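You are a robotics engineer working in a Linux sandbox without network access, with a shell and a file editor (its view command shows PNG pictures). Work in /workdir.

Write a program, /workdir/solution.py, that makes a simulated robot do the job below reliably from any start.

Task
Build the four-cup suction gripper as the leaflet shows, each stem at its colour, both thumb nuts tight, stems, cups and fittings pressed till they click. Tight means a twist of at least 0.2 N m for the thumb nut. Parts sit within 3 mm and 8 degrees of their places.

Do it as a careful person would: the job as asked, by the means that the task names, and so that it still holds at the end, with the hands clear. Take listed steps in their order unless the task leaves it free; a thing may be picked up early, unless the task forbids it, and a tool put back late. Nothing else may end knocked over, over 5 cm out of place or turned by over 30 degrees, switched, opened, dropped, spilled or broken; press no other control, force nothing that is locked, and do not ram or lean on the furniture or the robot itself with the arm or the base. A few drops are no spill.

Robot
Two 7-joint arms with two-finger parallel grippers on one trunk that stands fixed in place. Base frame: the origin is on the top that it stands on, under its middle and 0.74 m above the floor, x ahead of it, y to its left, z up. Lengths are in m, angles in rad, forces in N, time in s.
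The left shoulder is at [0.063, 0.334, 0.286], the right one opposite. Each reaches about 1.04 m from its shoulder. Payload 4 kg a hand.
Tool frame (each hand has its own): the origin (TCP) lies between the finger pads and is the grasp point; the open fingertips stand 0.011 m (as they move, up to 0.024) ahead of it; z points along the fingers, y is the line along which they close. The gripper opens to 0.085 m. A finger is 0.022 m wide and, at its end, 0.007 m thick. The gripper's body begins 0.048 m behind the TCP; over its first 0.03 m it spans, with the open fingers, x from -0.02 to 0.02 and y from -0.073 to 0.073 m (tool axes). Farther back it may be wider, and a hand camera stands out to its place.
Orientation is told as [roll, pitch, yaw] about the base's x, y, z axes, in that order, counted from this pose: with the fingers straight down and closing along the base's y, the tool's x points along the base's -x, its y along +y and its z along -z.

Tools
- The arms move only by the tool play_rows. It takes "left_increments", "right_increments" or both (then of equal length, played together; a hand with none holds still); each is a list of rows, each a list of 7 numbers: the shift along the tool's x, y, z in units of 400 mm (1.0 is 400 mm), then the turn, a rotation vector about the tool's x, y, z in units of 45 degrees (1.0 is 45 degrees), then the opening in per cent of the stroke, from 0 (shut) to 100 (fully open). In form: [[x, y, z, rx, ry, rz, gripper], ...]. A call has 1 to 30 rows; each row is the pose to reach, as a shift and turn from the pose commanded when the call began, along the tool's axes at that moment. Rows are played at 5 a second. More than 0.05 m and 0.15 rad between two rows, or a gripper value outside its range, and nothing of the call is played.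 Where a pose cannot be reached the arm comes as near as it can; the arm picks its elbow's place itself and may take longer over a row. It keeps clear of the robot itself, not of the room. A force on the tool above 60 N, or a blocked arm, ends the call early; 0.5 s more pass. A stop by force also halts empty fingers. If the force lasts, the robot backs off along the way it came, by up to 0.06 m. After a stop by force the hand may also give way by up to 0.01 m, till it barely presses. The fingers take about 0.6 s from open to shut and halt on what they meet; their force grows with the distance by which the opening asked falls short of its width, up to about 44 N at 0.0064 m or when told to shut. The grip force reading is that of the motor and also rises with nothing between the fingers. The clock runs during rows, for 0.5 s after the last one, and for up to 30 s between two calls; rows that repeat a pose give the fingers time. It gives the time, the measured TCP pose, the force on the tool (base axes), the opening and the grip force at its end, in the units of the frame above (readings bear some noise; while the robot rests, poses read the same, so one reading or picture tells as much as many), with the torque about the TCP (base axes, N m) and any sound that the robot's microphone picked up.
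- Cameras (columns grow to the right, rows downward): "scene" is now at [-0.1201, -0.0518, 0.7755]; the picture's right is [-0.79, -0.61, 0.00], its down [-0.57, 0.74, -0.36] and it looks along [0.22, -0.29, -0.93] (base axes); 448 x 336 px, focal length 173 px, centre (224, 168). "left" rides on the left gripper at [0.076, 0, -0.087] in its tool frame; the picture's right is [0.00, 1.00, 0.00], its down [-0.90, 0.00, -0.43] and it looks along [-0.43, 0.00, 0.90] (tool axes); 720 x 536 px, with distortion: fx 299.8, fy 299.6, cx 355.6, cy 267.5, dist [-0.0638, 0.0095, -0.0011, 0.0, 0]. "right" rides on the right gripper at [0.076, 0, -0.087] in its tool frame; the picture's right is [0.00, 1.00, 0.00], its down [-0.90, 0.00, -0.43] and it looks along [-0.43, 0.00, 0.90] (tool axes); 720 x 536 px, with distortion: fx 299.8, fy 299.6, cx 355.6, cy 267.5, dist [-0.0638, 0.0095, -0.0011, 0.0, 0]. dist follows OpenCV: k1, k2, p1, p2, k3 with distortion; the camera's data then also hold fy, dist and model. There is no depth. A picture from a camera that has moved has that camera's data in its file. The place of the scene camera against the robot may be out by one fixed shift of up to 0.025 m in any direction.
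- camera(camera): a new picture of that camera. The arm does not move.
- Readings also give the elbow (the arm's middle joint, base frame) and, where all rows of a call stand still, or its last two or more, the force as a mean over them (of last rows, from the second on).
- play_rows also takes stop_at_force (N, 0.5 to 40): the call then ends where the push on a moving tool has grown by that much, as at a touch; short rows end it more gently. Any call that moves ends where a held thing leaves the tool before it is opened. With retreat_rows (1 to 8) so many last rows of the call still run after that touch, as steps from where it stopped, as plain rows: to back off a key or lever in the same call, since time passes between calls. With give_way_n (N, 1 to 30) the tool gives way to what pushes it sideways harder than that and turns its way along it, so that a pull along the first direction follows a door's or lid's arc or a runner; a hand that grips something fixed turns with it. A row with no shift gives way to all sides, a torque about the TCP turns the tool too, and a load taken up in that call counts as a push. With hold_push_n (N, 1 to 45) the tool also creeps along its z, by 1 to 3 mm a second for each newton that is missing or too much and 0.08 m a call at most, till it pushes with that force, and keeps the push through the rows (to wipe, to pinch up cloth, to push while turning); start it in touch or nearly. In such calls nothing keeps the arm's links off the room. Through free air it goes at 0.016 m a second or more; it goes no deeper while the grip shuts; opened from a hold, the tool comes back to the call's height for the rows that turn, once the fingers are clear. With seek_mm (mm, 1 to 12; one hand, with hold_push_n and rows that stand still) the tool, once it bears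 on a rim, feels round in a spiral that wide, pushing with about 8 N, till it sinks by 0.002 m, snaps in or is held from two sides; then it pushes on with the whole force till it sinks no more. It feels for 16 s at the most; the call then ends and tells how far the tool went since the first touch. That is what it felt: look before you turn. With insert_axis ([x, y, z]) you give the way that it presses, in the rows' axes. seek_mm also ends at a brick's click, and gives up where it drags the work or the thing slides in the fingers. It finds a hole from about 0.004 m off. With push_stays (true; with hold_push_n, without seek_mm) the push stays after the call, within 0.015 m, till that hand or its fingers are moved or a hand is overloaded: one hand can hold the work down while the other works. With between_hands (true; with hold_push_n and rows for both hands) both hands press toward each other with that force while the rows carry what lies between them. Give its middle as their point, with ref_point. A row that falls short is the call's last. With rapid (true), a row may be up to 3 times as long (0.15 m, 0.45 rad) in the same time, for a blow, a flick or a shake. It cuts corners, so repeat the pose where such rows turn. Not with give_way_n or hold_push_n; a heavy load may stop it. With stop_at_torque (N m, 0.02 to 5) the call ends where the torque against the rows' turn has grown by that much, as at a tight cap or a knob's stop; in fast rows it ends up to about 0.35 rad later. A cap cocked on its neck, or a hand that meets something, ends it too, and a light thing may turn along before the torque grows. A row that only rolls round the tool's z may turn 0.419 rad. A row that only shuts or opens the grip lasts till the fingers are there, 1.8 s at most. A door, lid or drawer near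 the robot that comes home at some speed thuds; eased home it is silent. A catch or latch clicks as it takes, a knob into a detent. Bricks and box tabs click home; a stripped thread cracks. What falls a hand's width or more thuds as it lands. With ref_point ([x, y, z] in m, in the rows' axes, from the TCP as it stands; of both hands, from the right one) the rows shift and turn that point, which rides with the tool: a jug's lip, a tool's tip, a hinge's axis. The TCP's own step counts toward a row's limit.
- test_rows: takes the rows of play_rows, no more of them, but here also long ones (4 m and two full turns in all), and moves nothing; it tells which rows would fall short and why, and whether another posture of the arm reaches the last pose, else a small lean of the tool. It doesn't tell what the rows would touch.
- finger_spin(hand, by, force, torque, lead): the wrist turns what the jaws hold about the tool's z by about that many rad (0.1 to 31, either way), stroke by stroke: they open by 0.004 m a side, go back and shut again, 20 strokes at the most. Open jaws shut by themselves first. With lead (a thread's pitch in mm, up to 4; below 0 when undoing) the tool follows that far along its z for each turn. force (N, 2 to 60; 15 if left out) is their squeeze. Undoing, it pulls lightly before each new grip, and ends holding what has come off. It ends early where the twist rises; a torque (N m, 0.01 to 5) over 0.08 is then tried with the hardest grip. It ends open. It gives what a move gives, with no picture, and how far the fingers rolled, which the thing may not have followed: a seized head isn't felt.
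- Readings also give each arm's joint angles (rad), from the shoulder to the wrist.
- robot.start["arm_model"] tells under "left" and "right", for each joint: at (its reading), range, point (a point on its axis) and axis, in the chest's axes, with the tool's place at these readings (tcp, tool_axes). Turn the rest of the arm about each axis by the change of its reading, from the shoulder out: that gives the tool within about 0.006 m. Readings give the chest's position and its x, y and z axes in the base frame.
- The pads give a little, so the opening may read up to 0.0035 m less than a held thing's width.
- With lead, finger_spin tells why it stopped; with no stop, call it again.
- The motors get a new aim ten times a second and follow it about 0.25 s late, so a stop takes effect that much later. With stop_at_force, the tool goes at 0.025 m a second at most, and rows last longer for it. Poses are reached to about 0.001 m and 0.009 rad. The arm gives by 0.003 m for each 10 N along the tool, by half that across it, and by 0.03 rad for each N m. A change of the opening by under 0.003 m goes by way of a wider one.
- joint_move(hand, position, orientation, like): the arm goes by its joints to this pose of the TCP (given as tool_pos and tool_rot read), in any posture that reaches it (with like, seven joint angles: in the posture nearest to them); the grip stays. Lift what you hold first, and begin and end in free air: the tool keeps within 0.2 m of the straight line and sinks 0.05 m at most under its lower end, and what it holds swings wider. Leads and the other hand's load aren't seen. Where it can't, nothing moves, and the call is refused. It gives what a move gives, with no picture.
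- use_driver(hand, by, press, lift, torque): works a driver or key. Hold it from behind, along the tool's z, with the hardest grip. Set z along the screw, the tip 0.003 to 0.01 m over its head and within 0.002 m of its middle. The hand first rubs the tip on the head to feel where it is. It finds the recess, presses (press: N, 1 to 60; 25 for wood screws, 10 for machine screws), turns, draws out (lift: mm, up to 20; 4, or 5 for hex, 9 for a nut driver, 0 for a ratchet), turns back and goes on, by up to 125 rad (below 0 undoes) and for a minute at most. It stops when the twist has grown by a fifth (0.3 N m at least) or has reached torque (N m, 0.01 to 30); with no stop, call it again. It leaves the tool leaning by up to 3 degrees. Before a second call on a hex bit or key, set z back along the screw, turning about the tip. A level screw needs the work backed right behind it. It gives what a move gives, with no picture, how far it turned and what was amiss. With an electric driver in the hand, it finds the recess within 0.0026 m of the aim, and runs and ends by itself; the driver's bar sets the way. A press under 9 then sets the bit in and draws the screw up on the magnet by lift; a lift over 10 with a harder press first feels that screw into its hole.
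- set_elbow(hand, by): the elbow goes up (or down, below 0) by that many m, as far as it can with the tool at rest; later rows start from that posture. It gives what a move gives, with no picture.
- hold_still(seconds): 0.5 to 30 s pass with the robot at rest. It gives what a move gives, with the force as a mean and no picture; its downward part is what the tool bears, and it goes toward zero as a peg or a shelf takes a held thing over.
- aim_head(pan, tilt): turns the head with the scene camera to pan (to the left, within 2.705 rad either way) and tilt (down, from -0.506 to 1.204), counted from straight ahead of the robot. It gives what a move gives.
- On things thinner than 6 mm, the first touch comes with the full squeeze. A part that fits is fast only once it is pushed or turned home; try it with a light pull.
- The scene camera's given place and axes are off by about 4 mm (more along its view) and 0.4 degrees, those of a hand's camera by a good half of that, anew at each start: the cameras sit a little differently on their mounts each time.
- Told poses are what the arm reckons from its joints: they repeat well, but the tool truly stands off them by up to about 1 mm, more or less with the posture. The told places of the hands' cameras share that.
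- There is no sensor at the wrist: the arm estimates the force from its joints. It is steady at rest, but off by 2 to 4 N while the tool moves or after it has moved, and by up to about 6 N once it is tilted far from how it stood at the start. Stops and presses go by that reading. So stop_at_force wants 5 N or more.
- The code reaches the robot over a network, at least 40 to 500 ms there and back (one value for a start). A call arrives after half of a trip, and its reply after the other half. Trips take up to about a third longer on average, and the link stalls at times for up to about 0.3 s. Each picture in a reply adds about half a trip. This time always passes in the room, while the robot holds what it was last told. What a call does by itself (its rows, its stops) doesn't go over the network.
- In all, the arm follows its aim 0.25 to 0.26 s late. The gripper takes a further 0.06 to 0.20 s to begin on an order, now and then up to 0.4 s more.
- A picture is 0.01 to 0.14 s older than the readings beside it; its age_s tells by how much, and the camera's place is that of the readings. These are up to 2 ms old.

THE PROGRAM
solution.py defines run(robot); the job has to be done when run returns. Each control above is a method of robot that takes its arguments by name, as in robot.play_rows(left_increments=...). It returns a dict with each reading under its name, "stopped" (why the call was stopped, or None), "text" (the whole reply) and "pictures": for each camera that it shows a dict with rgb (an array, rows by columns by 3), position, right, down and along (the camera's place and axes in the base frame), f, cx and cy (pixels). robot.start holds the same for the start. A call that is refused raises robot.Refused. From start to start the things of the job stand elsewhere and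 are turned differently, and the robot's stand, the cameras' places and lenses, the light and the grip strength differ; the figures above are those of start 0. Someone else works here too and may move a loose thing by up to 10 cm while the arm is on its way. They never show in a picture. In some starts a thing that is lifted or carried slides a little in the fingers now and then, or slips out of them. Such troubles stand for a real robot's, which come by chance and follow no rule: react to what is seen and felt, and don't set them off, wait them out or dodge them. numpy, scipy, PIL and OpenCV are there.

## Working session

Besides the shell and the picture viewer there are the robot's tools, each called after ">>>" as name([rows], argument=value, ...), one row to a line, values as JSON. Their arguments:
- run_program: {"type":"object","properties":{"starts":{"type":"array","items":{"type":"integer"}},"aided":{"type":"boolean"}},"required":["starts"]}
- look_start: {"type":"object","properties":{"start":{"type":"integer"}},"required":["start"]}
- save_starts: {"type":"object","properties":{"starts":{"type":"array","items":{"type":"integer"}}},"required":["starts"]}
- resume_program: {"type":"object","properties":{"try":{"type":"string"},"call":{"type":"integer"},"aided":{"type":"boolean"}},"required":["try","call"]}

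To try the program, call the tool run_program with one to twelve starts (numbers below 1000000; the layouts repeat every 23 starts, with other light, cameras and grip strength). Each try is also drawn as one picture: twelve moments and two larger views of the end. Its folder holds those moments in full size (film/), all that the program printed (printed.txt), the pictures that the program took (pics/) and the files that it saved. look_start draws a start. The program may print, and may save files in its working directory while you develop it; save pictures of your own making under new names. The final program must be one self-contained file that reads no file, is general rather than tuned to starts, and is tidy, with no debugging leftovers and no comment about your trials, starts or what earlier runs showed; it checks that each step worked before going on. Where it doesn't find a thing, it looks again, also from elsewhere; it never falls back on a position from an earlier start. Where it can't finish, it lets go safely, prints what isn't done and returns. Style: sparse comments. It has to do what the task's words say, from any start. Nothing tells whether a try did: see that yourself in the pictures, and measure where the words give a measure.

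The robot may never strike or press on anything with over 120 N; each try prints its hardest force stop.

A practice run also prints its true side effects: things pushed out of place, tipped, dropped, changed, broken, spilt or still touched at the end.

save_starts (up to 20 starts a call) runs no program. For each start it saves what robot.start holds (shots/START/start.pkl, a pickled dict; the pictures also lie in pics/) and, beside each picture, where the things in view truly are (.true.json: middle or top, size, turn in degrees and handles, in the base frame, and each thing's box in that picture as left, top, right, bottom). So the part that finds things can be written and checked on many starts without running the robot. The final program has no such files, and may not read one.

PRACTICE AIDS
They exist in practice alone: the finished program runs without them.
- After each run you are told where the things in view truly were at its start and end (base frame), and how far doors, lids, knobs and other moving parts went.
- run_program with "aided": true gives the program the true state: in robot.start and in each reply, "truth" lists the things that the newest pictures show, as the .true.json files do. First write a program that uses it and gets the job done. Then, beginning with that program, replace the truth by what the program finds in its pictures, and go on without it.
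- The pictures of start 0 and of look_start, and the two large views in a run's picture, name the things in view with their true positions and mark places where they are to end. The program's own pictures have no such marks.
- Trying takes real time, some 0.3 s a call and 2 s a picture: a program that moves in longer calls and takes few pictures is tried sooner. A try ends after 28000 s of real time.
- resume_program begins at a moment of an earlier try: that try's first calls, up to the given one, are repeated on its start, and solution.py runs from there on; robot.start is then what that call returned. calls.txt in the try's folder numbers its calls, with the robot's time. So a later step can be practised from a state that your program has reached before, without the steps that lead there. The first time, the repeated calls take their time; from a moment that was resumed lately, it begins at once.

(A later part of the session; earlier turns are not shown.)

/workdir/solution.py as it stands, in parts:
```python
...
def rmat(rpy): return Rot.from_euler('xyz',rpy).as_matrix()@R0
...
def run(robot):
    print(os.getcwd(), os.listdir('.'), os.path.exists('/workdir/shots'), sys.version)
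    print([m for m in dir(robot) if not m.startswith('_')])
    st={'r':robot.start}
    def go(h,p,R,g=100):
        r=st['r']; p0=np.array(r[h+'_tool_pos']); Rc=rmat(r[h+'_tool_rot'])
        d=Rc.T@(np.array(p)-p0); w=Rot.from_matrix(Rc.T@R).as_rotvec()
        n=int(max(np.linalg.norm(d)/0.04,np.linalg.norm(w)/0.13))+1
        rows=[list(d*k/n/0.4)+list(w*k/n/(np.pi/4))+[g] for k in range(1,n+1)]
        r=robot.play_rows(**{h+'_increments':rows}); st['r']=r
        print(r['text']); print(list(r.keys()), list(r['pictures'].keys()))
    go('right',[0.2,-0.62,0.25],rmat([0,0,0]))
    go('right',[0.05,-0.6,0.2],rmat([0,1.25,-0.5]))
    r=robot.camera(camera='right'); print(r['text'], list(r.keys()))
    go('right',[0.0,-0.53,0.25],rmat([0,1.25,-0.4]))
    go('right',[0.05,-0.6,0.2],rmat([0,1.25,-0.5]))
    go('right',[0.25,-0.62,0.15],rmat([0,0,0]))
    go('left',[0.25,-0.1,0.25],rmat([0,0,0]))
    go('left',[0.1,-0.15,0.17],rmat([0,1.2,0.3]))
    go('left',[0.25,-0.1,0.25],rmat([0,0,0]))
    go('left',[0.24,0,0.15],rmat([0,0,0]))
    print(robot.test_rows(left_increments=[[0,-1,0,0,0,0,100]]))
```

View /workdir/runs/004_start1/film.png

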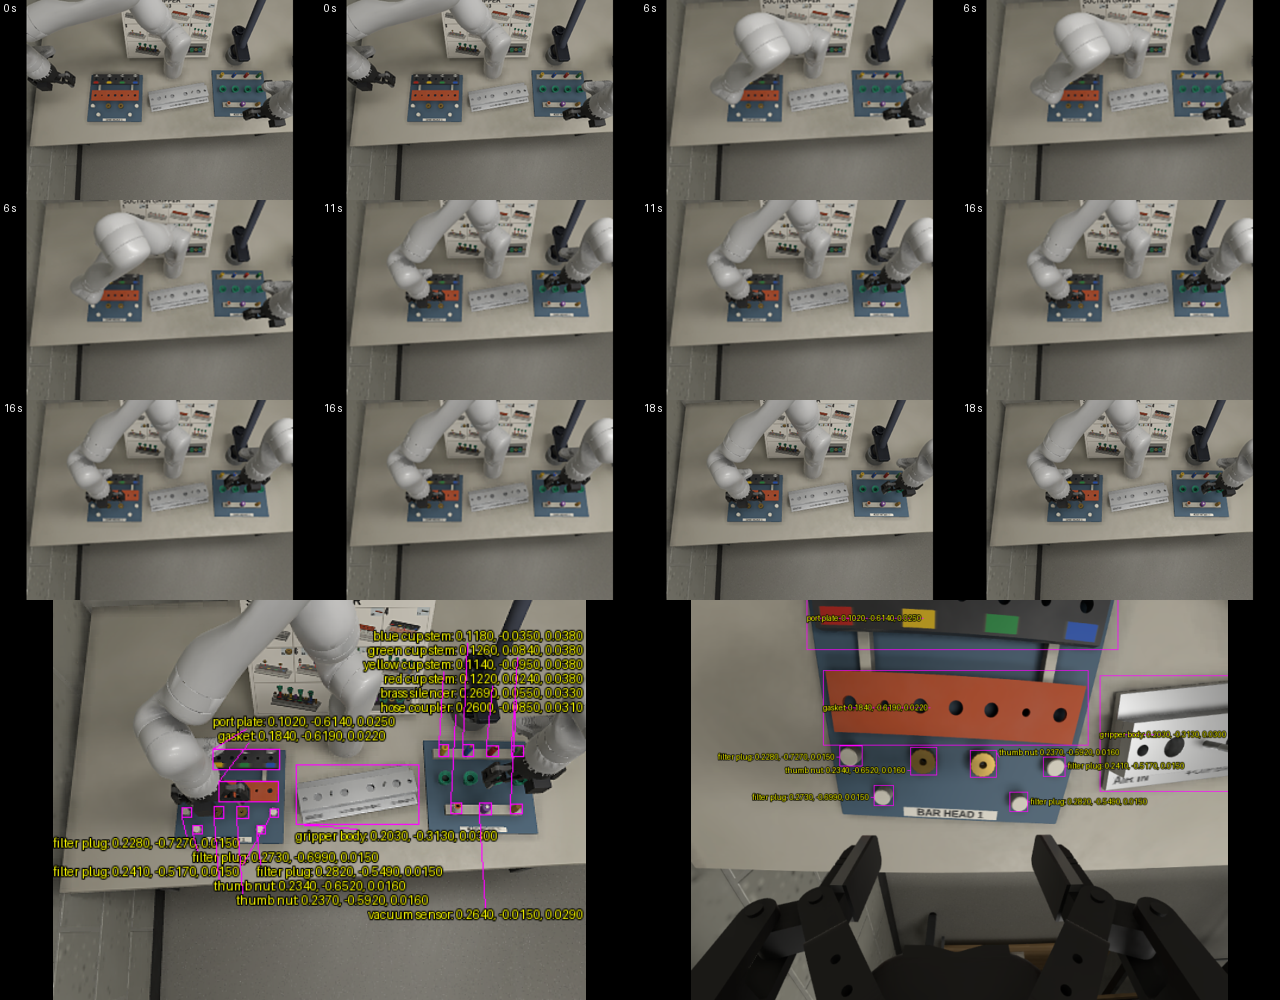

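View /workdir/runs/004_start1/pics/003_right.png

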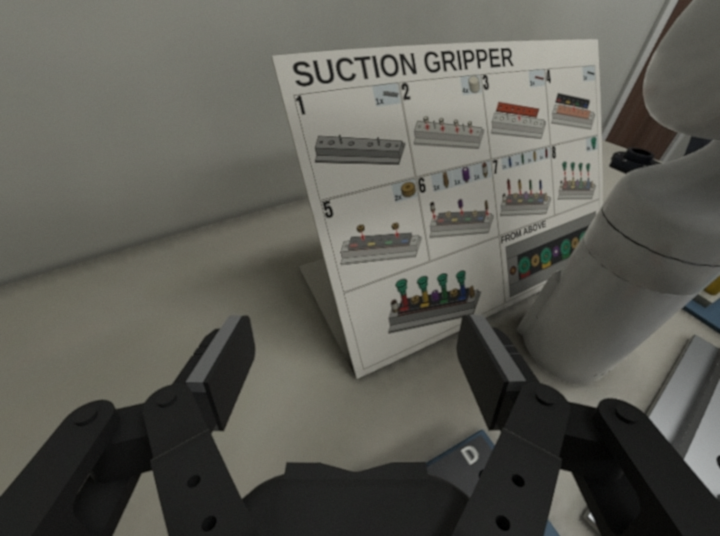

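```bash
cd /workdir/runs/004_start1; tail -1 printed.txt | cut -c1-1000; cd ../..; python3 - <<'E'
s=open('solution.py').read()
s=s.replace("print(r['text']); print(list(r.keys()), list(r['pictures'].keys()))","print(r['stopped'],r[h+'_tool_pos'],r[h+'_joint angles']); robot.camera(camera=h)")
s=s.replace("    r=robot.camera(camera='right'); print(r['text'], list(r.keys()))\n","")
s=s[:s.index("    go('right',[0.2,-0.62,0.25]")]
s+="""    go('right',[0.2,-0.62,0.25],rmat([0,0,0]))
    go('right',[0.05,-0.6,0.2],rmat([0,1.25,-0.5]))
    go('right',[-0.03,-0.48,0.25],rmat([0,1.4,-0.3]))
    go('right',[-0.01,-0.48,0.15],rmat([0,1.4,-0.3]))
    go('right',[-0.05,-0.42,0.24],rmat([0,1.4,-0.8]))
    go('right',[-0.03,-0.48,0.25],rmat([0,1.4,-0.3]))
    go('right',[0.05,-0.6,0.2],rmat([0,1.25,-0.5]))
    go('right',[0.25,-0.62,0.15],rmat([0,0.44,0]))
    go('right',[0.28,-0.62,0.07],rmat([0,0.44,0]))
    go('right',[0.17,-0.62,0.08],rmat([0,0.44,0]))
    go('right',[0.25,-0.72,0.25],rmat([0,0.0,0]))
    go('left',[0.25,-0.1,0.25],rmat([0,0,0]))
    go('left',[0.1,-0.15,0.2],rmat([0,1.4,0.3]))
    go('left',[-0.02,-0.18,0.24],rmat([0,1.4,0.3]))
    go('left',[0.0,-0.18,0.15],rmat([0,1.4,0.3]))
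    go('left',[0.1,-0.15,0.2],rmat([0,1.4,0.3]))
    go('left',[0.25,-0.1,0.25],rmat([0,0,0]))
    go('left',[0.24,0,0.15],rmat([0,0.44,0]))
    go('left',[0.35,0,0.1],rmat([0,1.2,0]))
    go('left',[0.32,-0.25,0.1],rmat([0,1.2,0]))
    go('left',[0.24,-0.3,0.13],rmat([0,0.44,0]))
    go('left',[0.24,-0.25,0.09],rmat([0,0.44,0]))
"""
open('solution.py','w').write(s)
E
```

```text
{'stopped': None, 'text': 'left hand would fall short: row 1 (row 1: joint 4 at its end (1 is at the shoulder); short by 0.037 m and 0.0 rad; no clear posture reaches the last pose from here; it does with the tool turned by [-0.524, 0.0, 0.0] rad about the base axes)', 'left hand would fall short': 'row 1 (row 1: joint 4 at its end (1 is at the shoulder); short by 0.037 m and 0.0 rad; no clear posture reaches the last pose from here; it does with the tool turned by [-0.524, 0.0, 0.0] rad about the base axes)', 'truth': [{'name': 'gripper body', 'centre': [0.203, -0.313, 0.03], 'size': [0.284, 0.104, 0.061], 'yaw': 97.0, 'tilt': 0, 'foot_top_z': [0.0, 0.061]}, {'name': 'filter plug', 'centre': [0.228, -0.727, 0.015], 'size': [0.018, 0.018, 0.014], 'yaw': -93.0, 'tilt': 0, 'foot_top_z': [0.008, 0.022]}, {'name': 'filter plug', 'centre': [0.273, -0.699, 0.015], 'size': [0.018, 0.018, 0.014], 'yaw': -93.0, 'tilt': 0, 'foot_top_z': [0.008, 0.022]}, {'name': 'filter plug', 'centre': [0.282, 
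```

>>> run_program(starts=[1], aided=true)

```text
start 1: the program ran to its end; ended at 40 s after 44 calls; force stops 0; side effects: none; picture: runs/005_start1/film.png
truly, at the start (base frame, m): gripper body middle [0.203, -0.313, 0.03], turned 97.0 degrees; filter plug middle [0.228, -0.727, 0.015], turned -93.0 degrees; filter plug middle [0.273, -0.699, 0.015], turned -93.0 degrees; filter plug middle [0.282, -0.549, 0.015], turned -93.0 degrees; filter plug middle [0.241, -0.517, 0.015], turned -93.0 degrees; gasket middle [0.184, -0.619, 0.022], turned 87.0 degrees; port plate middle [0.102, -0.614, 0.025], turned 87.0 degrees; thumb nut middle [0.234, -0.652, 0.016], turned -93.0 degrees; thumb nut middle [0.237, -0.592, 0.016], turned -93.0 degrees; hose coupler middle [0.26, -0.085, 0.031], turned 86.0 degrees; vacuum sensor middle [0.264, -0.015, 0.029], turned 86.0 degrees; brass silencer middle [0.269, 0.055, 0.033], turned 86.0 degrees; red cup stem middle [0.122, 0.024, 0.038], turned 86.0 degrees; yellow cup stem middle [0.114, -0.095, 0.038], turned 86.0 degrees; green cup stem middle [0.126, 0.084, 0.038], turned 86.0 degrees; blue cup stem middle [0.118, -0.035, 0.038], turned 86.0 degrees
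truly, at the end (base frame, m): gripper body middle [0.203, -0.313, 0.03], turned 97.0 degrees; filter plug middle [0.228, -0.727, 0.015], turned -93.0 degrees; filter plug middle [0.273, -0.699, 0.015], turned -93.0 degrees; filter plug middle [0.282, -0.549, 0.015], turned -93.0 degrees; filter plug middle [0.241, -0.517, 0.015], turned -93.0 degrees; gasket middle [0.184, -0.619, 0.022], turned 87.0 degrees; port plate middle [0.102, -0.614, 0.025], turned 87.0 degrees; thumb nut middle [0.234, -0.652, 0.016], turned -93.0 degrees; thumb nut middle [0.237, -0.592, 0.016], turned -93.0 degrees; hose coupler middle [0.26, -0.085, 0.031], turned 86.0 degrees; vacuum sensor middle [0.264, -0.015, 0.029], turned 86.0 degrees; red cup stem middle [0.122, 0.024, 0.038], turned 86.0 degrees; yellow cup stem middle [0.114, -0.095, 0.038], turned 86.0 degrees; green cup stem middle [0.126, 0.084, 0.038], turned 86.0 degrees; blue cup stem middle [0.118, -0.035, 0.038], turned 86.0 degrees; bellows cup middle [0.186, -0.1, 0.025], turned -94.0 degrees
/workdir/runs/005_start1 ['.link', 'solution.py', 'printed.txt', 'pics'] True 3.13.15 (main, Aug  5 2026, 12:25:43) [GCC 15.3.0]
['Refused', 'start']
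None [0.2, -0.6195, 0.2501] [-0.801, 0.093, 0.354, 1.962, -0.035, 1.087, -1.97]
None [0.0504, -0.6002, 0.2006] [-0.726, 0.892, 0.485, 1.751, 0.349, 1.607, -2.566]
None [-0.0309, -0.4803, 0.2496] [-0.517, 0.721, 0.49, 2.323, 0.511, 1.365, -2.786]
None [-0.0103, -0.4803, 0.1495] [-0.417, 1.082, 0.562, 2.243, 0.291, 1.129, -2.7]
None [-0.0497, -0.4196, 0.2401] [-0.712, 0.846, 0.768, 2.288, 0.312, 1.34, -2.559]
None [-0.0291, -0.4806, 0.2499] [-0.377, 0.778, 0.688, 2.323, 0.466, 1.306, -2.653]
None [0.049, -0.6003, 0.1999] [-0.621, 0.942, 0.665, 1.758, 0.278, 1.566, -2.447]
None [0.2498, -0.6193, 0.1509] [-0.417, 0.541, 0.45, 1.843, 0.119, 1.101, -2.363]
None [0.2805, -0.6209, 0.0693] [-0.415, 0.733, 0.417, 1.827, 0.037, 0.942, -2.391]
None [0.1693, -0.6192, 0.0809] [-0.546, 0.607, 0.473, 2.087, 0.131, 0.761, -2.272]
None [0.2515, -0.7193, 0.2498] [-0.841, 0.358, 0.374, 1.628, -0.129, 1.183, -1.899]
None [0.25, -0.1005, 0.2506] [0.908, 0.461, -0.379, 1.484, 0.178, 1.23, 1.831]
None [0.0999, -0.1493, 0.2007] [0.459, 1.131, -0.707, 1.602, -0.714, 1.218, 2.337]
None [-0.0205, -0.1798, 0.2396] [0.609, 1.052, -0.827, 1.758, -0.89, 0.962, 2.356]
None [0.0008, -0.18, 0.1493] [0.602, 1.25, -0.763, 1.705, -0.815, 0.937, 2.473]
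None [0.0996, -0.1502, 0.2011] [0.459, 1.124, -0.712, 1.606, -0.712, 1.208, 2.334]
None [0.2502, -0.1005, 0.2496] [0.904, 0.461, -0.372, 1.484, 0.164, 1.227, 1.852]
None [0.2395, -0.0001, 0.1501] [0.518, 0.606, -0.443, 1.747, -0.11, 1.108, 2.279]
None [0.3507, 0.0006, 0.1] [0.365, 1.363, -0.443, 0.846, -0.246, 1.967, 2.457]
None [0.3395, -0.0964, 0.0997] [0.471, 1.578, -1.012, 0.489, 0.099, 2.051, 2.117]
None [0.2407, -0.3001, 0.1298] [0.97, 1.271, -0.808, 0.461, 0.34, 1.662, 1.829]
None [0.2395, -0.2498, 0.0894] [0.803, 1.201, -0.848, 0.881, 0.365, 1.401, 1.791]
```

```bash
cd /workdir; mkdir -p dev; cat > dev/mont.py <<'E'
import sys
from PIL import Image, ImageDraw
# usage: mont.py out cols scale [crop=l,t,r,b] files...
out,cols,sc=sys.argv[1],int(sys.argv[2]),float(sys.argv[3]); fs=sys.argv[4:]
crop=None
if fs[0].startswith('crop='): crop=tuple(map(int,fs[0][5:].split(','))); fs=fs[1:]
ims=[Image.open(f).convert('RGB') for f in fs]
if crop: ims=[m.crop(crop) for m in ims]
w=int(max(m.size[0] for m in ims)*sc); h=int(max(m.size[1] for m in ims)*sc)
W=Image.new('RGB',(w*cols,h*((len(ims)+cols-1)//cols)))
for i,m in enumerate(ims):
    m=m.resize((int(m.size[0]*sc),int(m.size[1]*sc)),Image.BICUBIC)
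    ImageDraw.Draw(m).text((3,3),fs[i].split('/')[-1][:-4],fill=(255,255,0))
    W.paste(m,((i%cols)*w,(i//cols)*h))
W.save(out)
E
P=runs/005_start1/pics; ls $P | grep png | tr '\n' ' '; python3 dev/mont.py /tmp/m.png 2 1.4 crop=0,0,720,400 $P/006_right.png $P/008_right.png $P/010_right.png $P/026_left.png $P/028_left.png $P/030_left.png
```

```text
000_left.png 000_right.png 000_scene.png 002_right.png 004_right.png 007_right.png 009_right.png 011_right.png 013_right.png 016_right.png 018_right.png 020_right.png 022_right.png 025_right.png 027_left.png 030_left.png 032_left.png 034_left.png 036_left.png 039_left.png 041_left.png 043_left.png 046_left.png 048_left.png 050_left.png Traceback (most recent call last):
  File "/workdir/dev/mont.py", line 7, in <module>
    ims=[Image.open(f).convert('RGB') for f in fs]
         ~~~~~~~~~~^^^
    fp = builtins.open(filename, "rb")
FileNotFoundError: [Errno 2] No such file or directory: 'runs/005_start1/pics/006_right.png'
```

View /tmp/m.png

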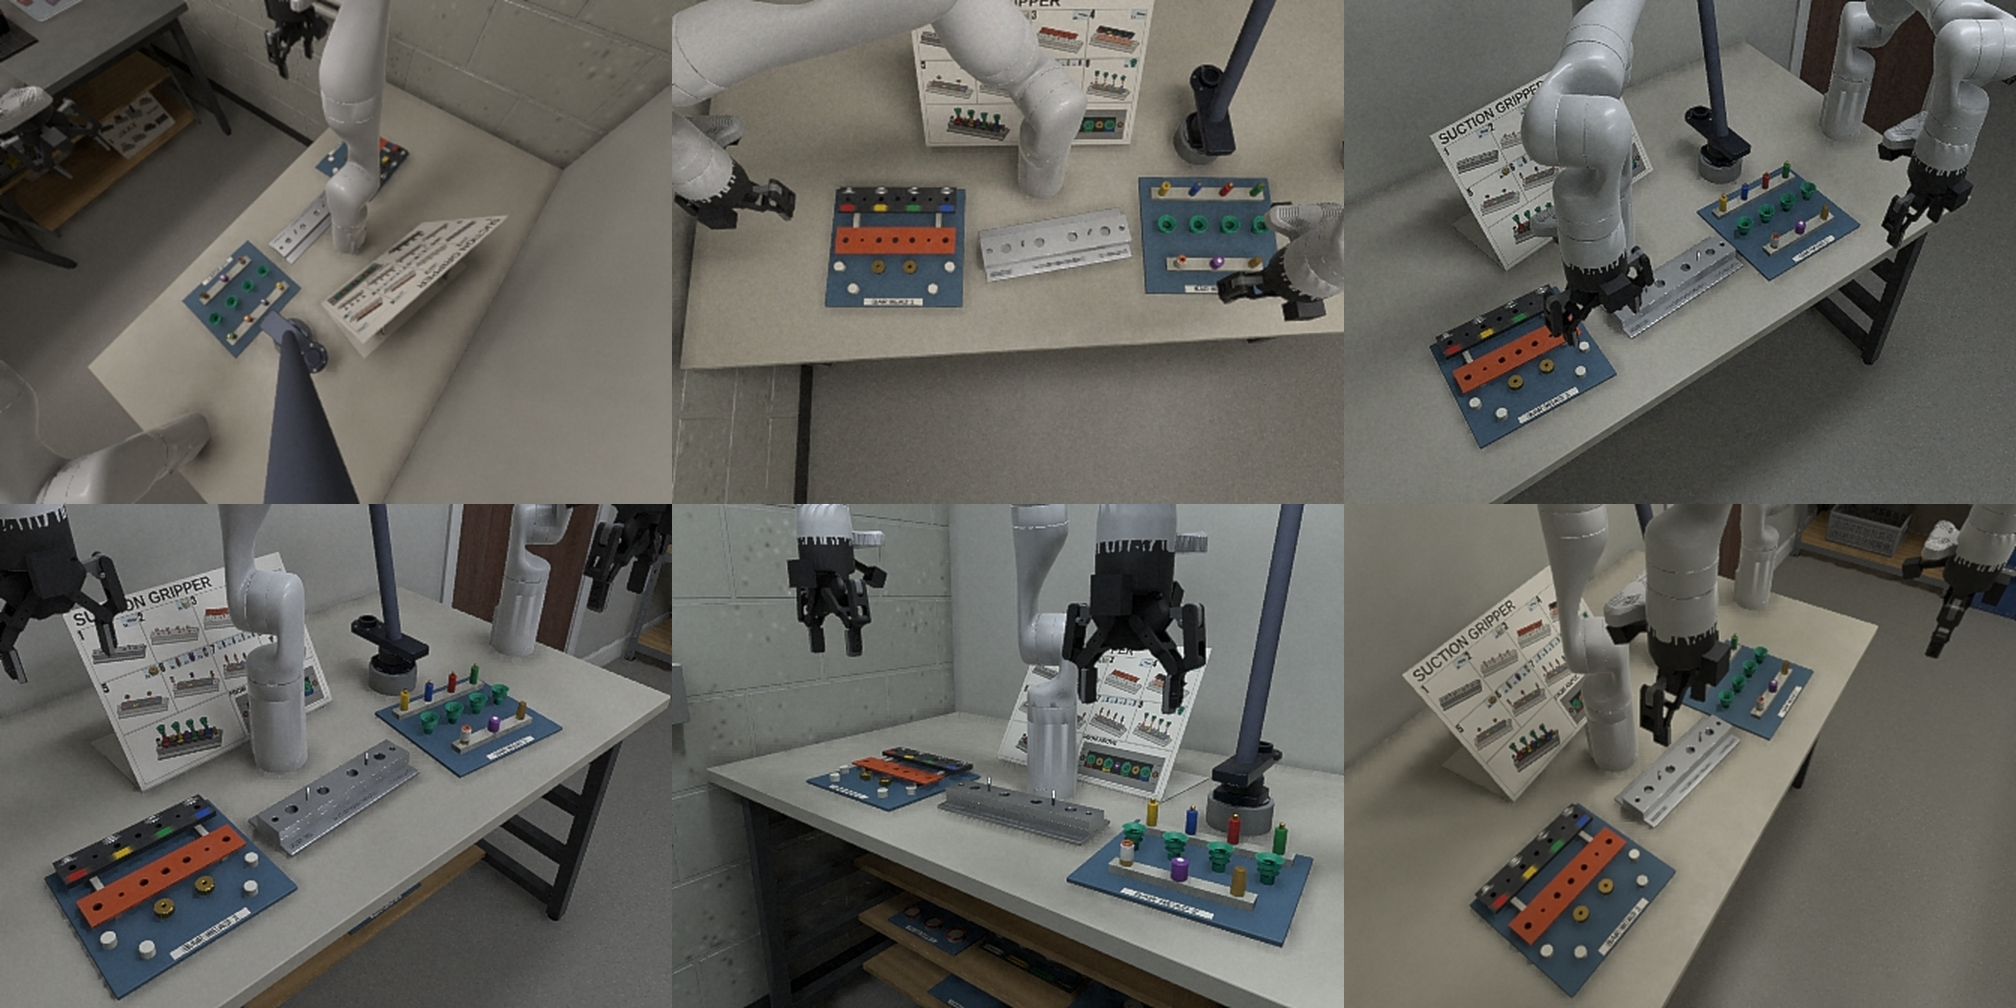

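```bash
cd /workdir; P=runs/005_start1/pics; python3 dev/mont.py /tmp/m.png 2 1.35 crop=0,0,720,380 $P/007_right.png $P/011_right.png $P/032_left.png $P/034_left.png; python3 dev/mont.py /tmp/m2.png 2 1.35 crop=0,0,720,380 $P/020_right.png $P/022_right.png $P/041_left.png $P/043_left.png $P/048_left.png $P/050_left.png
```

```text
(no output)
```

View /tmp/m.png

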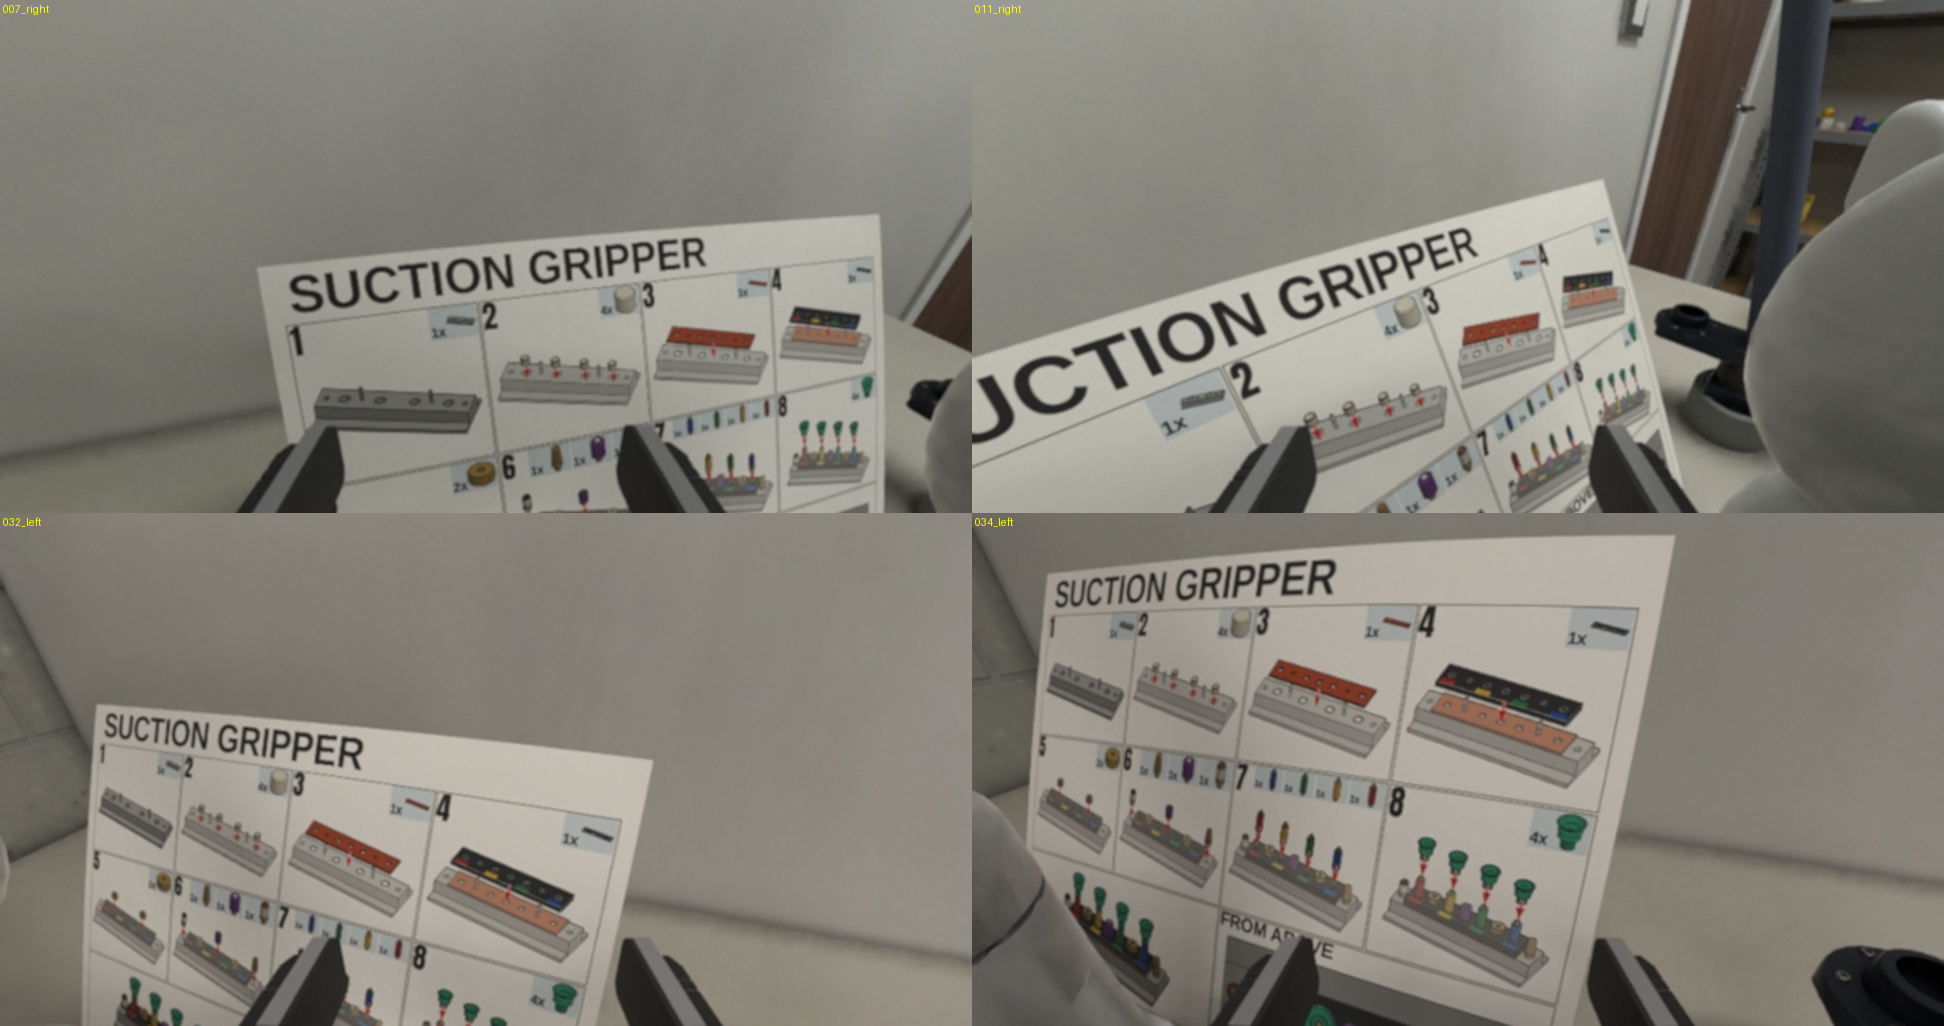

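View /tmp/m2.png

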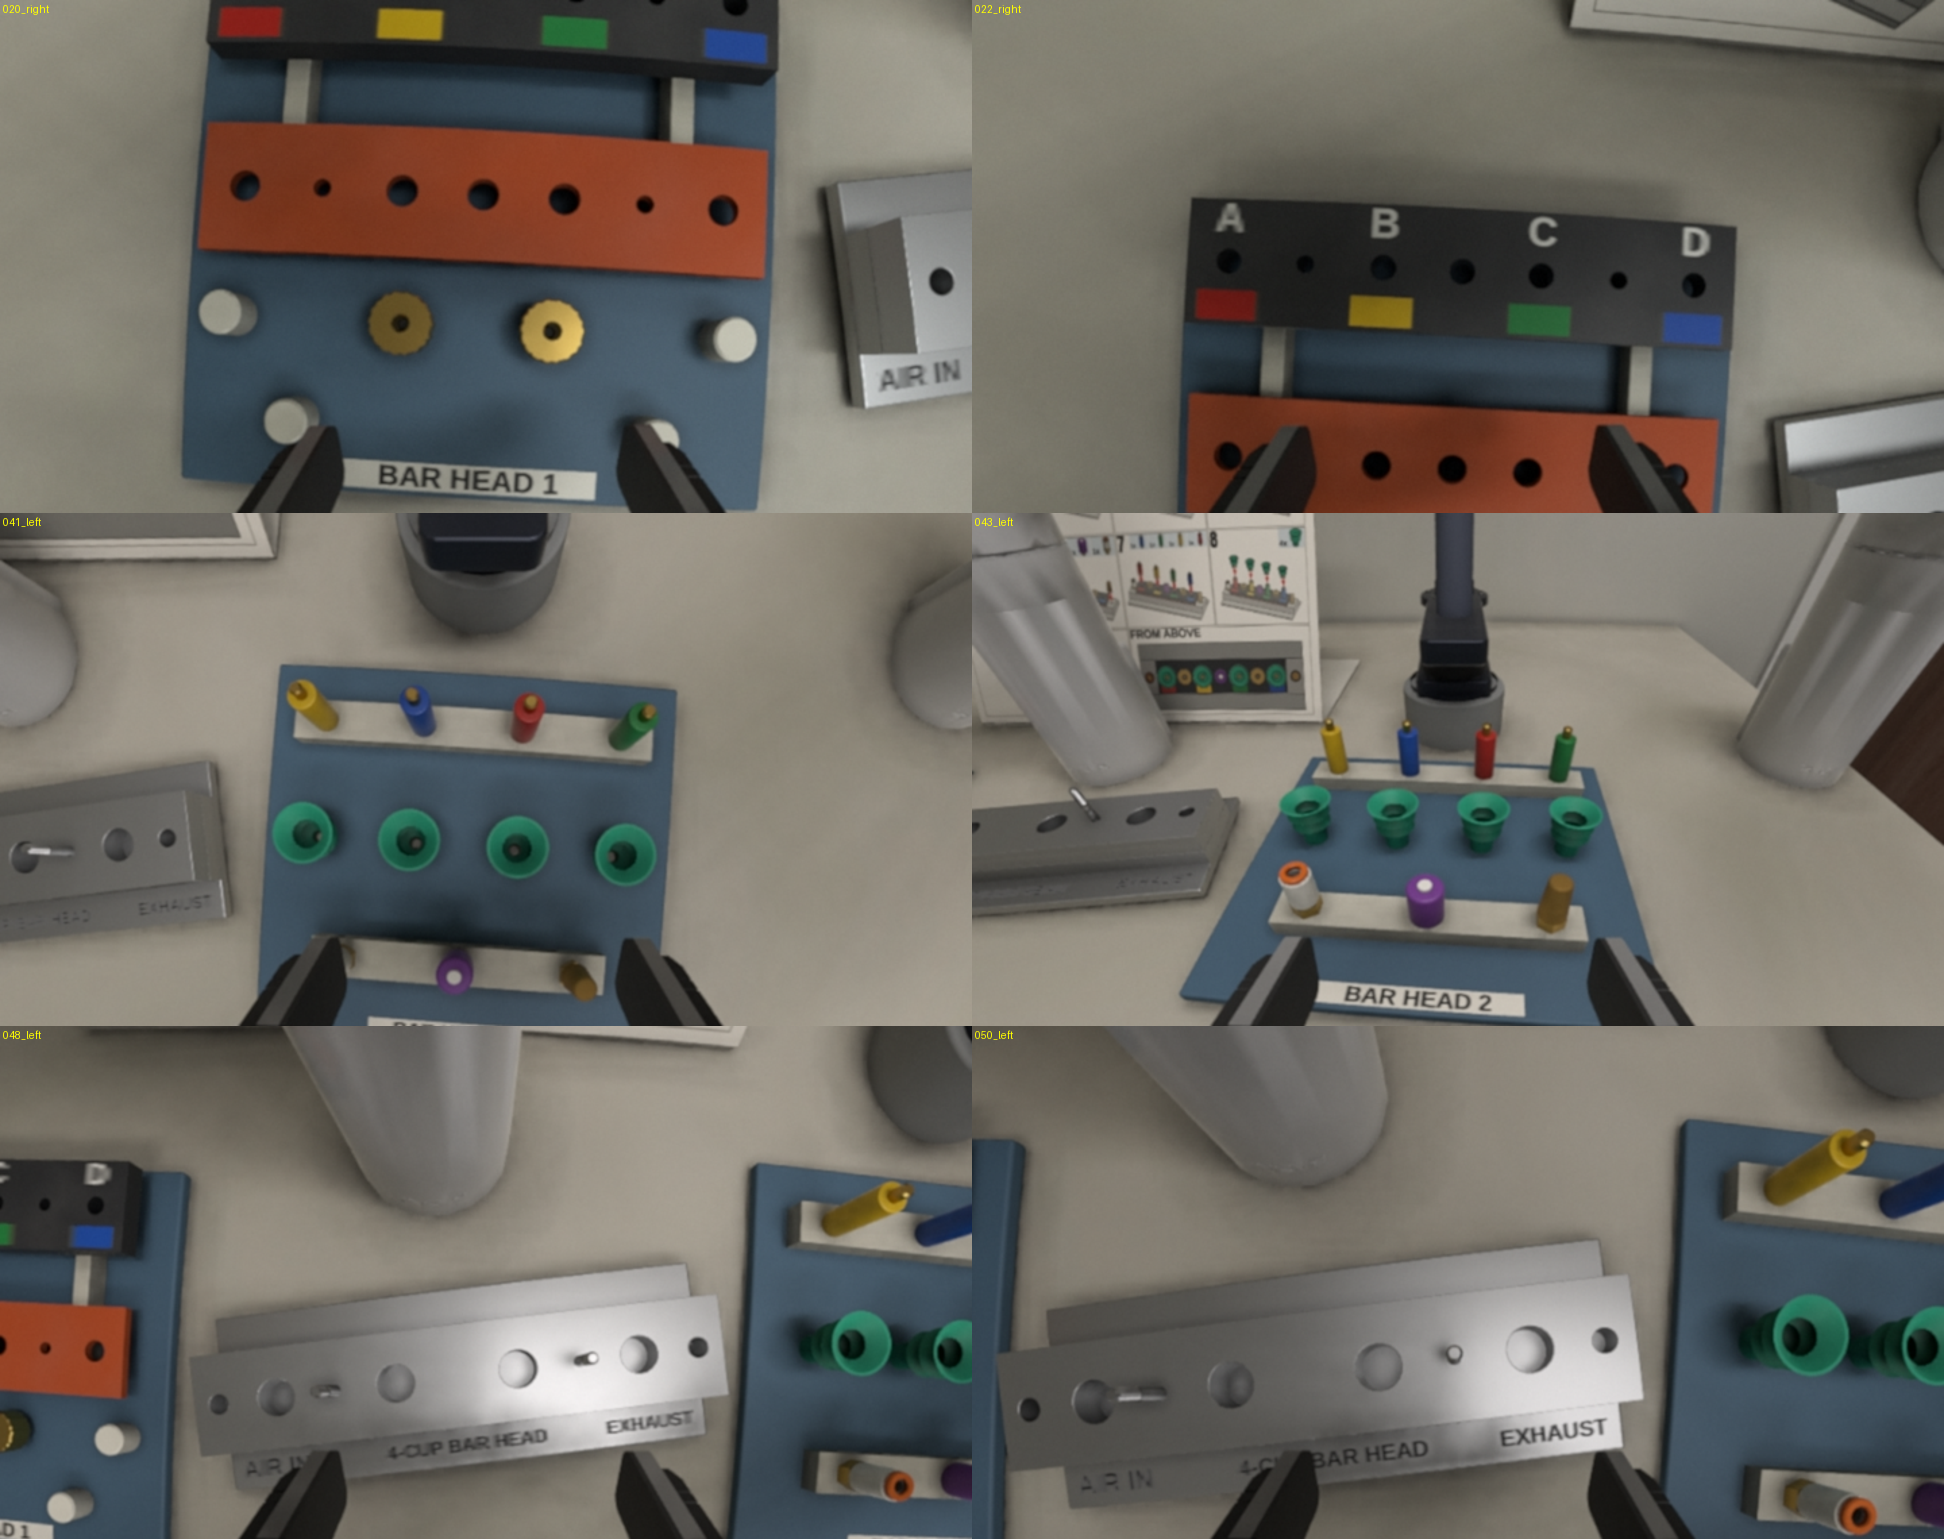

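```bash
cd /workdir
cat > dev/kin.py <<'E'
import numpy as np, pickle
from scipy.spatial.transform import Rotation as Rot
from scipy.optimize import least_squares
R0=np.diag([-1.,1,-1])
def rmat(rpy): return Rot.from_euler('xyz',rpy).as_matrix()@R0
def rpy(R): return Rot.from_matrix(R@R0).as_euler('xyz')
class Kin:
    def __init__(s,start,h):
        m=start['arm_model'][h]; s.c=np.array(start['chest position'])
        s.at=np.array(m['at']); s.rng=np.array(m['range']); s.pt=np.array(m['point'])+s.c
        s.ax=np.array(m['axis']); s.ax/=np.linalg.norm(s.ax,axis=1)[:,None]
        s.tcp=np.array(m['tcp'])+s.c; s.R=np.array(m['tool_axes']).T
    def fk(s,q,full=False):
        R=np.eye(3);t=np.zeros(3);P=[]
        for i in range(7):
            P.append(R@s.pt[i]+t)
            Ri=Rot.from_rotvec(s.ax[i]*(q[i]-s.at[i])).as_matrix()
            t=t+R@(s.pt[i]-Ri@s.pt[i]);R=R@Ri
        return (R@s.tcp+t,R@s.R,P) if full else (R@s.tcp+t,R@s.R)
    def ik(s,p,R,q0,m=0.0):
        def f(q):
            a,B=s.fk(q); return np.r_[a-p,0.3*Rot.from_matrix(B@R.T).as_rotvec(),1e-4*(q-q0)]
        r=least_squares(f,np.clip(q0,s.rng[:,0]+m+1e-6,s.rng[:,1]-m-1e-6),bounds=(s.rng[:,0]+m,s.rng[:,1]-m))
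        return r.x,np.linalg.norm(r.fun[:6])
E
cat > dev/x.py <<'E'
import numpy as np
from kin import *
np.set_printoptions(precision=4,suppress=True,linewidth=160)
class X:
    def __init__(s,robot): s.robot=robot; s.r=robot.start; s.g={'left':100,'right':100}
    def pose(s,h): return np.array(s.r[h+'_tool_pos']),rmat(s.r[h+'_tool_rot'])
    def show(s,h,tag=''):
        r=s.r
        extra={k:v for k,v in r.items() if not k.startswith(('left_','right_','chest','left joints','right joints','head')) and k not in('text','truth','pictures','clock','stopped')}
        print(tag,r['clock'],r['stopped'],r[h+'_tool_pos'],r[h+'_tool_rot'],'F',r[h+'_ft_force'],'T',r[h+'_torque'],'o',r[h+'_opening'],r[h+'_grip_force'],extra)
    def go(s,h,p=None,R=None,g=None,step=0.04,hold=0,tag='',**kw):
        p0,Rc=s.pose(h)
        if g is not None: s.g[h]=g
        d=np.zeros(3) if p is None else Rc.T@(np.array(p)-p0); w=np.zeros(3) if R is None else Rot.from_matrix(Rc.T@R).as_rotvec()
        n=int(max(np.linalg.norm(d)/step,np.linalg.norm(w)/0.13))+1
        rows=[list(d*k/n/0.4)+list(w*k/n/(np.pi/4))+[s.g[h]] for k in range(1,n+1)]
        rows+=[rows[-1]]*hold
        s.r=s.robot.play_rows(**{h+'_increments':rows},**kw); s.show(h,tag); return s.r
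    def rel(s,h,d,**kw): return s.go(h,s.pose(h)[0]+d,**kw)
    def truth(s,name,r=None): return [t for t in (r or s.r)['truth'] if t['name']==name]
E
cat > solution.py <<'E'
import sys; sys.path.insert(0,'/workdir/dev')
from x import *
def run(robot):
    x=X(robot); b=x.truth('gripper body')[0]; c=np.array(b['centre']); a=np.radians(b['yaw'])
    R=rmat([0,0,a-np.pi])
    x.go('left',[c[0],c[1]+0.05,0.15],R)
    print(x.r['left_joint angles'])
    robot.camera(camera='left')
    x.go('left',[c[0],c[1],0.1],R)
    x.go('left',[c[0],c[1],0.038],R,step=0.02)
    x.go('left',g=0)
    robot.camera(camera='left')
    for i in range(5):
        x.rel('left',[0,0,0.003],hold=2)
        print(x.truth('gripper body'))
    r=robot.camera(camera='left'); print(x.truth('gripper body',r))
    x.go('left',[c[0],c[1],0.038],R,step=0.005)
    x.go('left',g=100)
    x.go('left',[c[0],c[1]+.05,0.15],R)
E
```

```text
(no output)
```

>>> run_program(starts=[1], aided=true)

```text
start 1: the program ran to its end; ended at 18 s after 15 calls; force stops 0; side effects: none; picture: runs/006_start1/film.png
truly, at the start (base frame, m): gripper body middle [0.203, -0.313, 0.03], turned 97.0 degrees; filter plug middle [0.228, -0.727, 0.015], turned -93.0 degrees; filter plug middle [0.273, -0.699, 0.015], turned -93.0 degrees; filter plug middle [0.282, -0.549, 0.015], turned -93.0 degrees; filter plug middle [0.241, -0.517, 0.015], turned -93.0 degrees; gasket middle [0.184, -0.619, 0.022], turned 87.0 degrees; port plate middle [0.102, -0.614, 0.025], turned 87.0 degrees; thumb nut middle [0.234, -0.652, 0.016], turned -93.0 degrees; thumb nut middle [0.237, -0.592, 0.016], turned -93.0 degrees; hose coupler middle [0.26, -0.085, 0.031], turned 86.0 degrees; vacuum sensor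 middle [0.264, -0.015, 0.029], turned 86.0 degrees; brass silencer middle [0.269, 0.055, 0.033], turned 86.0 degrees; red cup stem middle [0.122, 0.024, 0.038], turned 86.0 degrees; yellow cup stem middle [0.114, -0.095, 0.038], turned 86.0 degrees; green cup stem middle [0.126, 0.084, 0.038], turned 86.0 degrees; blue cup stem middle [0.118, -0.035, 0.038], turned 86.0 degrees
truly, at the end (base frame, m): gripper body middle [0.203, -0.314, 0.03], turned 97.0 degrees; filter plug middle [0.228, -0.727, 0.015], turned -93.0 degrees; filter plug middle [0.273, -0.699, 0.015], turned -93.0 degrees; filter plug middle [0.282, -0.549, 0.015], turned -93.0 degrees; filter plug middle [0.241, -0.517, 0.015], turned -93.0 degrees; gasket middle [0.184, -0.619, 0.022], turned 87.0 degrees; port plate middle [0.102, -0.614, 0.025], turned 87.0 degrees; thumb nut middle [0.234, -0.652, 0.016], turned -93.0 degrees; thumb nut middle [0.237, -0.592, 0.016], turned -93.0 degrees; hose coupler middle [0.26, -0.085, 0.031], turned 86.0 degrees; vacuum sensor middle [0.264, -0.015, 0.029], turned 86.0 degrees; brass silencer middle [0.269, 0.055, 0.033], turned 86.0 degrees; red cup stem middle [0.122, 0.024, 0.038], turned 86.0 degrees; green cup stem middle [0.126, 0.084, 0.038], turned 86.0 degrees; blue cup stem middle [0.118, -0.035, 0.038], turned 86.0 degrees; bellows cup middle [0.186, -0.1, 0.025], turned -94.0 degrees
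 3.1 None [0.2027, -0.2628, 0.1496] [0.0, 0.0, -1.449] F [0.3, 0.3, -0.4] T [0.03, 0.03, 0.06] o 0.0851 0.1 {}
[1.07, 0.927, -0.628, 1.058, 0.511, 1.297, 2.96]
 4.2 None [0.2033, -0.3131, 0.1003] [0.0, 0.002, -1.447] F [0.0, 0.0, 0.4] T [-0.09, -0.09, 0.16] o 0.0851 0.1 {}
 5.6 None [0.2028, -0.3129, 0.0375] [0.0, 0.0, -1.447] F [0.6, -1.1, 1.6] T [0.4, 0.04, -0.02] o 0.0851 0.1 {}
 7.3 None [0.2038, -0.3129, 0.0382] [0.005, -0.002, -1.449] F [2.2, -1.1, 0.3] T [0.53, -0.43, 0.33] o 0.0541 28.6 {}
 8.5 None [0.2025, -0.3127, 0.038] [0.009, -0.002, -1.447] F [4.6, -2.3, -4.7] T [-0.05, 0.18, 0.07] o 0.0541 28.7 {}
[{'name': 'gripper body', 'centre': [0.203, -0.313, 0.03], 'size': [0.284, 0.104, 0.061], 'yaw': 97.0, 'tilt': 0, 'foot_top_z': [0.0, 0.061]}]
 9.7 None [0.2021, -0.3121, 0.0381] [0.007, 0.0, -1.449] F [-0.5, 0.4, -13.8] T [-0.14, -0.23, -0.11] o 0.0541 28.9 {}
[{'name': 'gripper body', 'centre': [0.202, -0.312, 0.03], 'size': [0.284, 0.104, 0.061], 'yaw': 97.0, 'tilt': 0, 'foot_top_z': [0.0, 0.061]}]
 10.9 None [0.2026, -0.3122, 0.0386] [0.003, 0.004, -1.447] F [0.0, 1.8, -13.5] T [-0.2, -0.31, 0.08] o 0.0541 29.0 {}
[{'name': 'gripper body', 'centre': [0.202, -0.312, 0.031], 'size': [0.284, 0.104, 0.061], 'yaw': 97.0, 'tilt': 0, 'foot_top_z': [0.0, 0.062]}]
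 12.0 None [0.2022, -0.3106, 0.039] [0.003, 0.007, -1.449] F [0.4, -0.5, -16.2] T [0.09, 0.07, -0.1] o 0.0541 28.8 {}
[{'name': 'gripper body', 'centre': [0.202, -0.311, 0.031], 'size': [0.284, 0.104, 0.061], 'yaw': 97.0, 'tilt': 0, 'foot_top_z': [0.0, 0.063]}]
 13.2 None [0.2017, -0.3094, 0.039] [0.003, 0.009, -1.447] F [0.3, 2.4, -14.3] T [-0.13, 0.08, -0.24] o 0.0541 28.5 {}
[{'name': 'gripper body', 'centre': [0.201, -0.31, 0.031], 'size': [0.284, 0.104, 0.061], 'yaw': 97.0, 'tilt': 0, 'foot_top_z': [0.0, 0.062]}]
[{'name': 'gripper body', 'centre': [0.202, -0.31, 0.032], 'size': [0.284, 0.104, 0.061], 'yaw': 97.0, 'tilt': 1, 'foot_top_z': [0.0, 0.063]}]
 14.1 None [0.203, -0.3138, 0.0388] [-0.002, 0.003, -1.456] F [0.2, 1.4, -13.0] T [0.01, -0.04, 0.04] o 0.0541 28.8 {}
 16.1 None [0.2034, -0.3144, 0.0391] [0.003, 0.003, -1.455] F [-0.1, 0.0, -0.2] T [0.25, 0.02, 0.13] o 0.0851 0.1 {}
 17.6 None [0.2043, -0.2632, 0.1629] [-0.007, -0.016, -1.447] F [-0.3, -1.4, -1.7] T [0.3, -0.14, -0.12] o 0.0851 0.2 {}
```

```bash
cd /workdir; sed -i "s/r\[h+'_grip_force'\],extra)/r[h+'_grip_force'],extra,r[h+'_joint angles'] if s.q else '')/; s/s.robot=robot;/s.robot=robot; s.q=False;/" dev/x.py
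cat >> dev/x.py <<'E'
    def test(s,h,p,R):
        p0,Rc=s.pose(h); d=Rc.T@(np.array(p)-p0); w=Rot.from_matrix(Rc.T@R).as_rotvec()
        print('test',p,rpy(R),s.robot.test_rows(**{h+'_increments':[list(d/0.4)+list(w/(np.pi/4))+[s.g[h]]]})['text'])
E
cat > solution.py <<'E'
import sys; sys.path.insert(0,'/workdir/dev')
from x import *
def run(robot):
    x=X(robot); x.q=True; b=x.truth('gripper body')[0]; c=np.array(b['centre']); a=np.radians(b['yaw'])
    R=rmat([0,0,a])
    x.go('left',[c[0],c[1]+0.05,0.15],R)
    x.go('left',[c[0],c[1],0.1],R)
    x.go('left',[c[0],c[1],0.038],R,step=0.02)
    x.test('left',[0.18,-0.33,0.038],R)
    x.test('left',[0.17,-0.33,0.038],R)
    x.test('left',[0.18,-0.33,0.08],R)
    x.go('left',g=0)
    x.go('left',[0.32,-0.31,0.039],rmat([0,0,np.pi/2]),step=0.008)
    x.go('left',g=100)
    x.go('left',[0.32,-0.3,0.09])
    x.go('left',[0.35,0.2,0.2],rmat([0,0,0]))
    x.go('right',[0.33,-0.45,0.15],rmat([0,0,0]))
    x.go('right',[0.33,-0.31,0.15],rmat([0,0,0]))
    robot.camera(camera='right')
    for X_ in (0.29,0.3,0.31):
      for yaw in (0,1.57,-1.57):
        x.test('right',[X_,-0.33,0.05],rmat([0,0,yaw]))
    x.go('right',[0.3,-0.1,0.15],rmat([0,0,1.57]))
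    x.go('right',[0.15,-0.03,0.15],rmat([0,0,1.57]))
    for p in ([0.114,-0.095,0.055],[0.114,-0.11,0.055],[0.11,-0.03,0.055],[0.11,0.03,0.055],[0.11,0.1,0.055]):
      for yaw in (0,0.8,1.57,2.4):
        x.test('right',p,rmat([0,0,yaw]))
E
```

```text
(no output)
```

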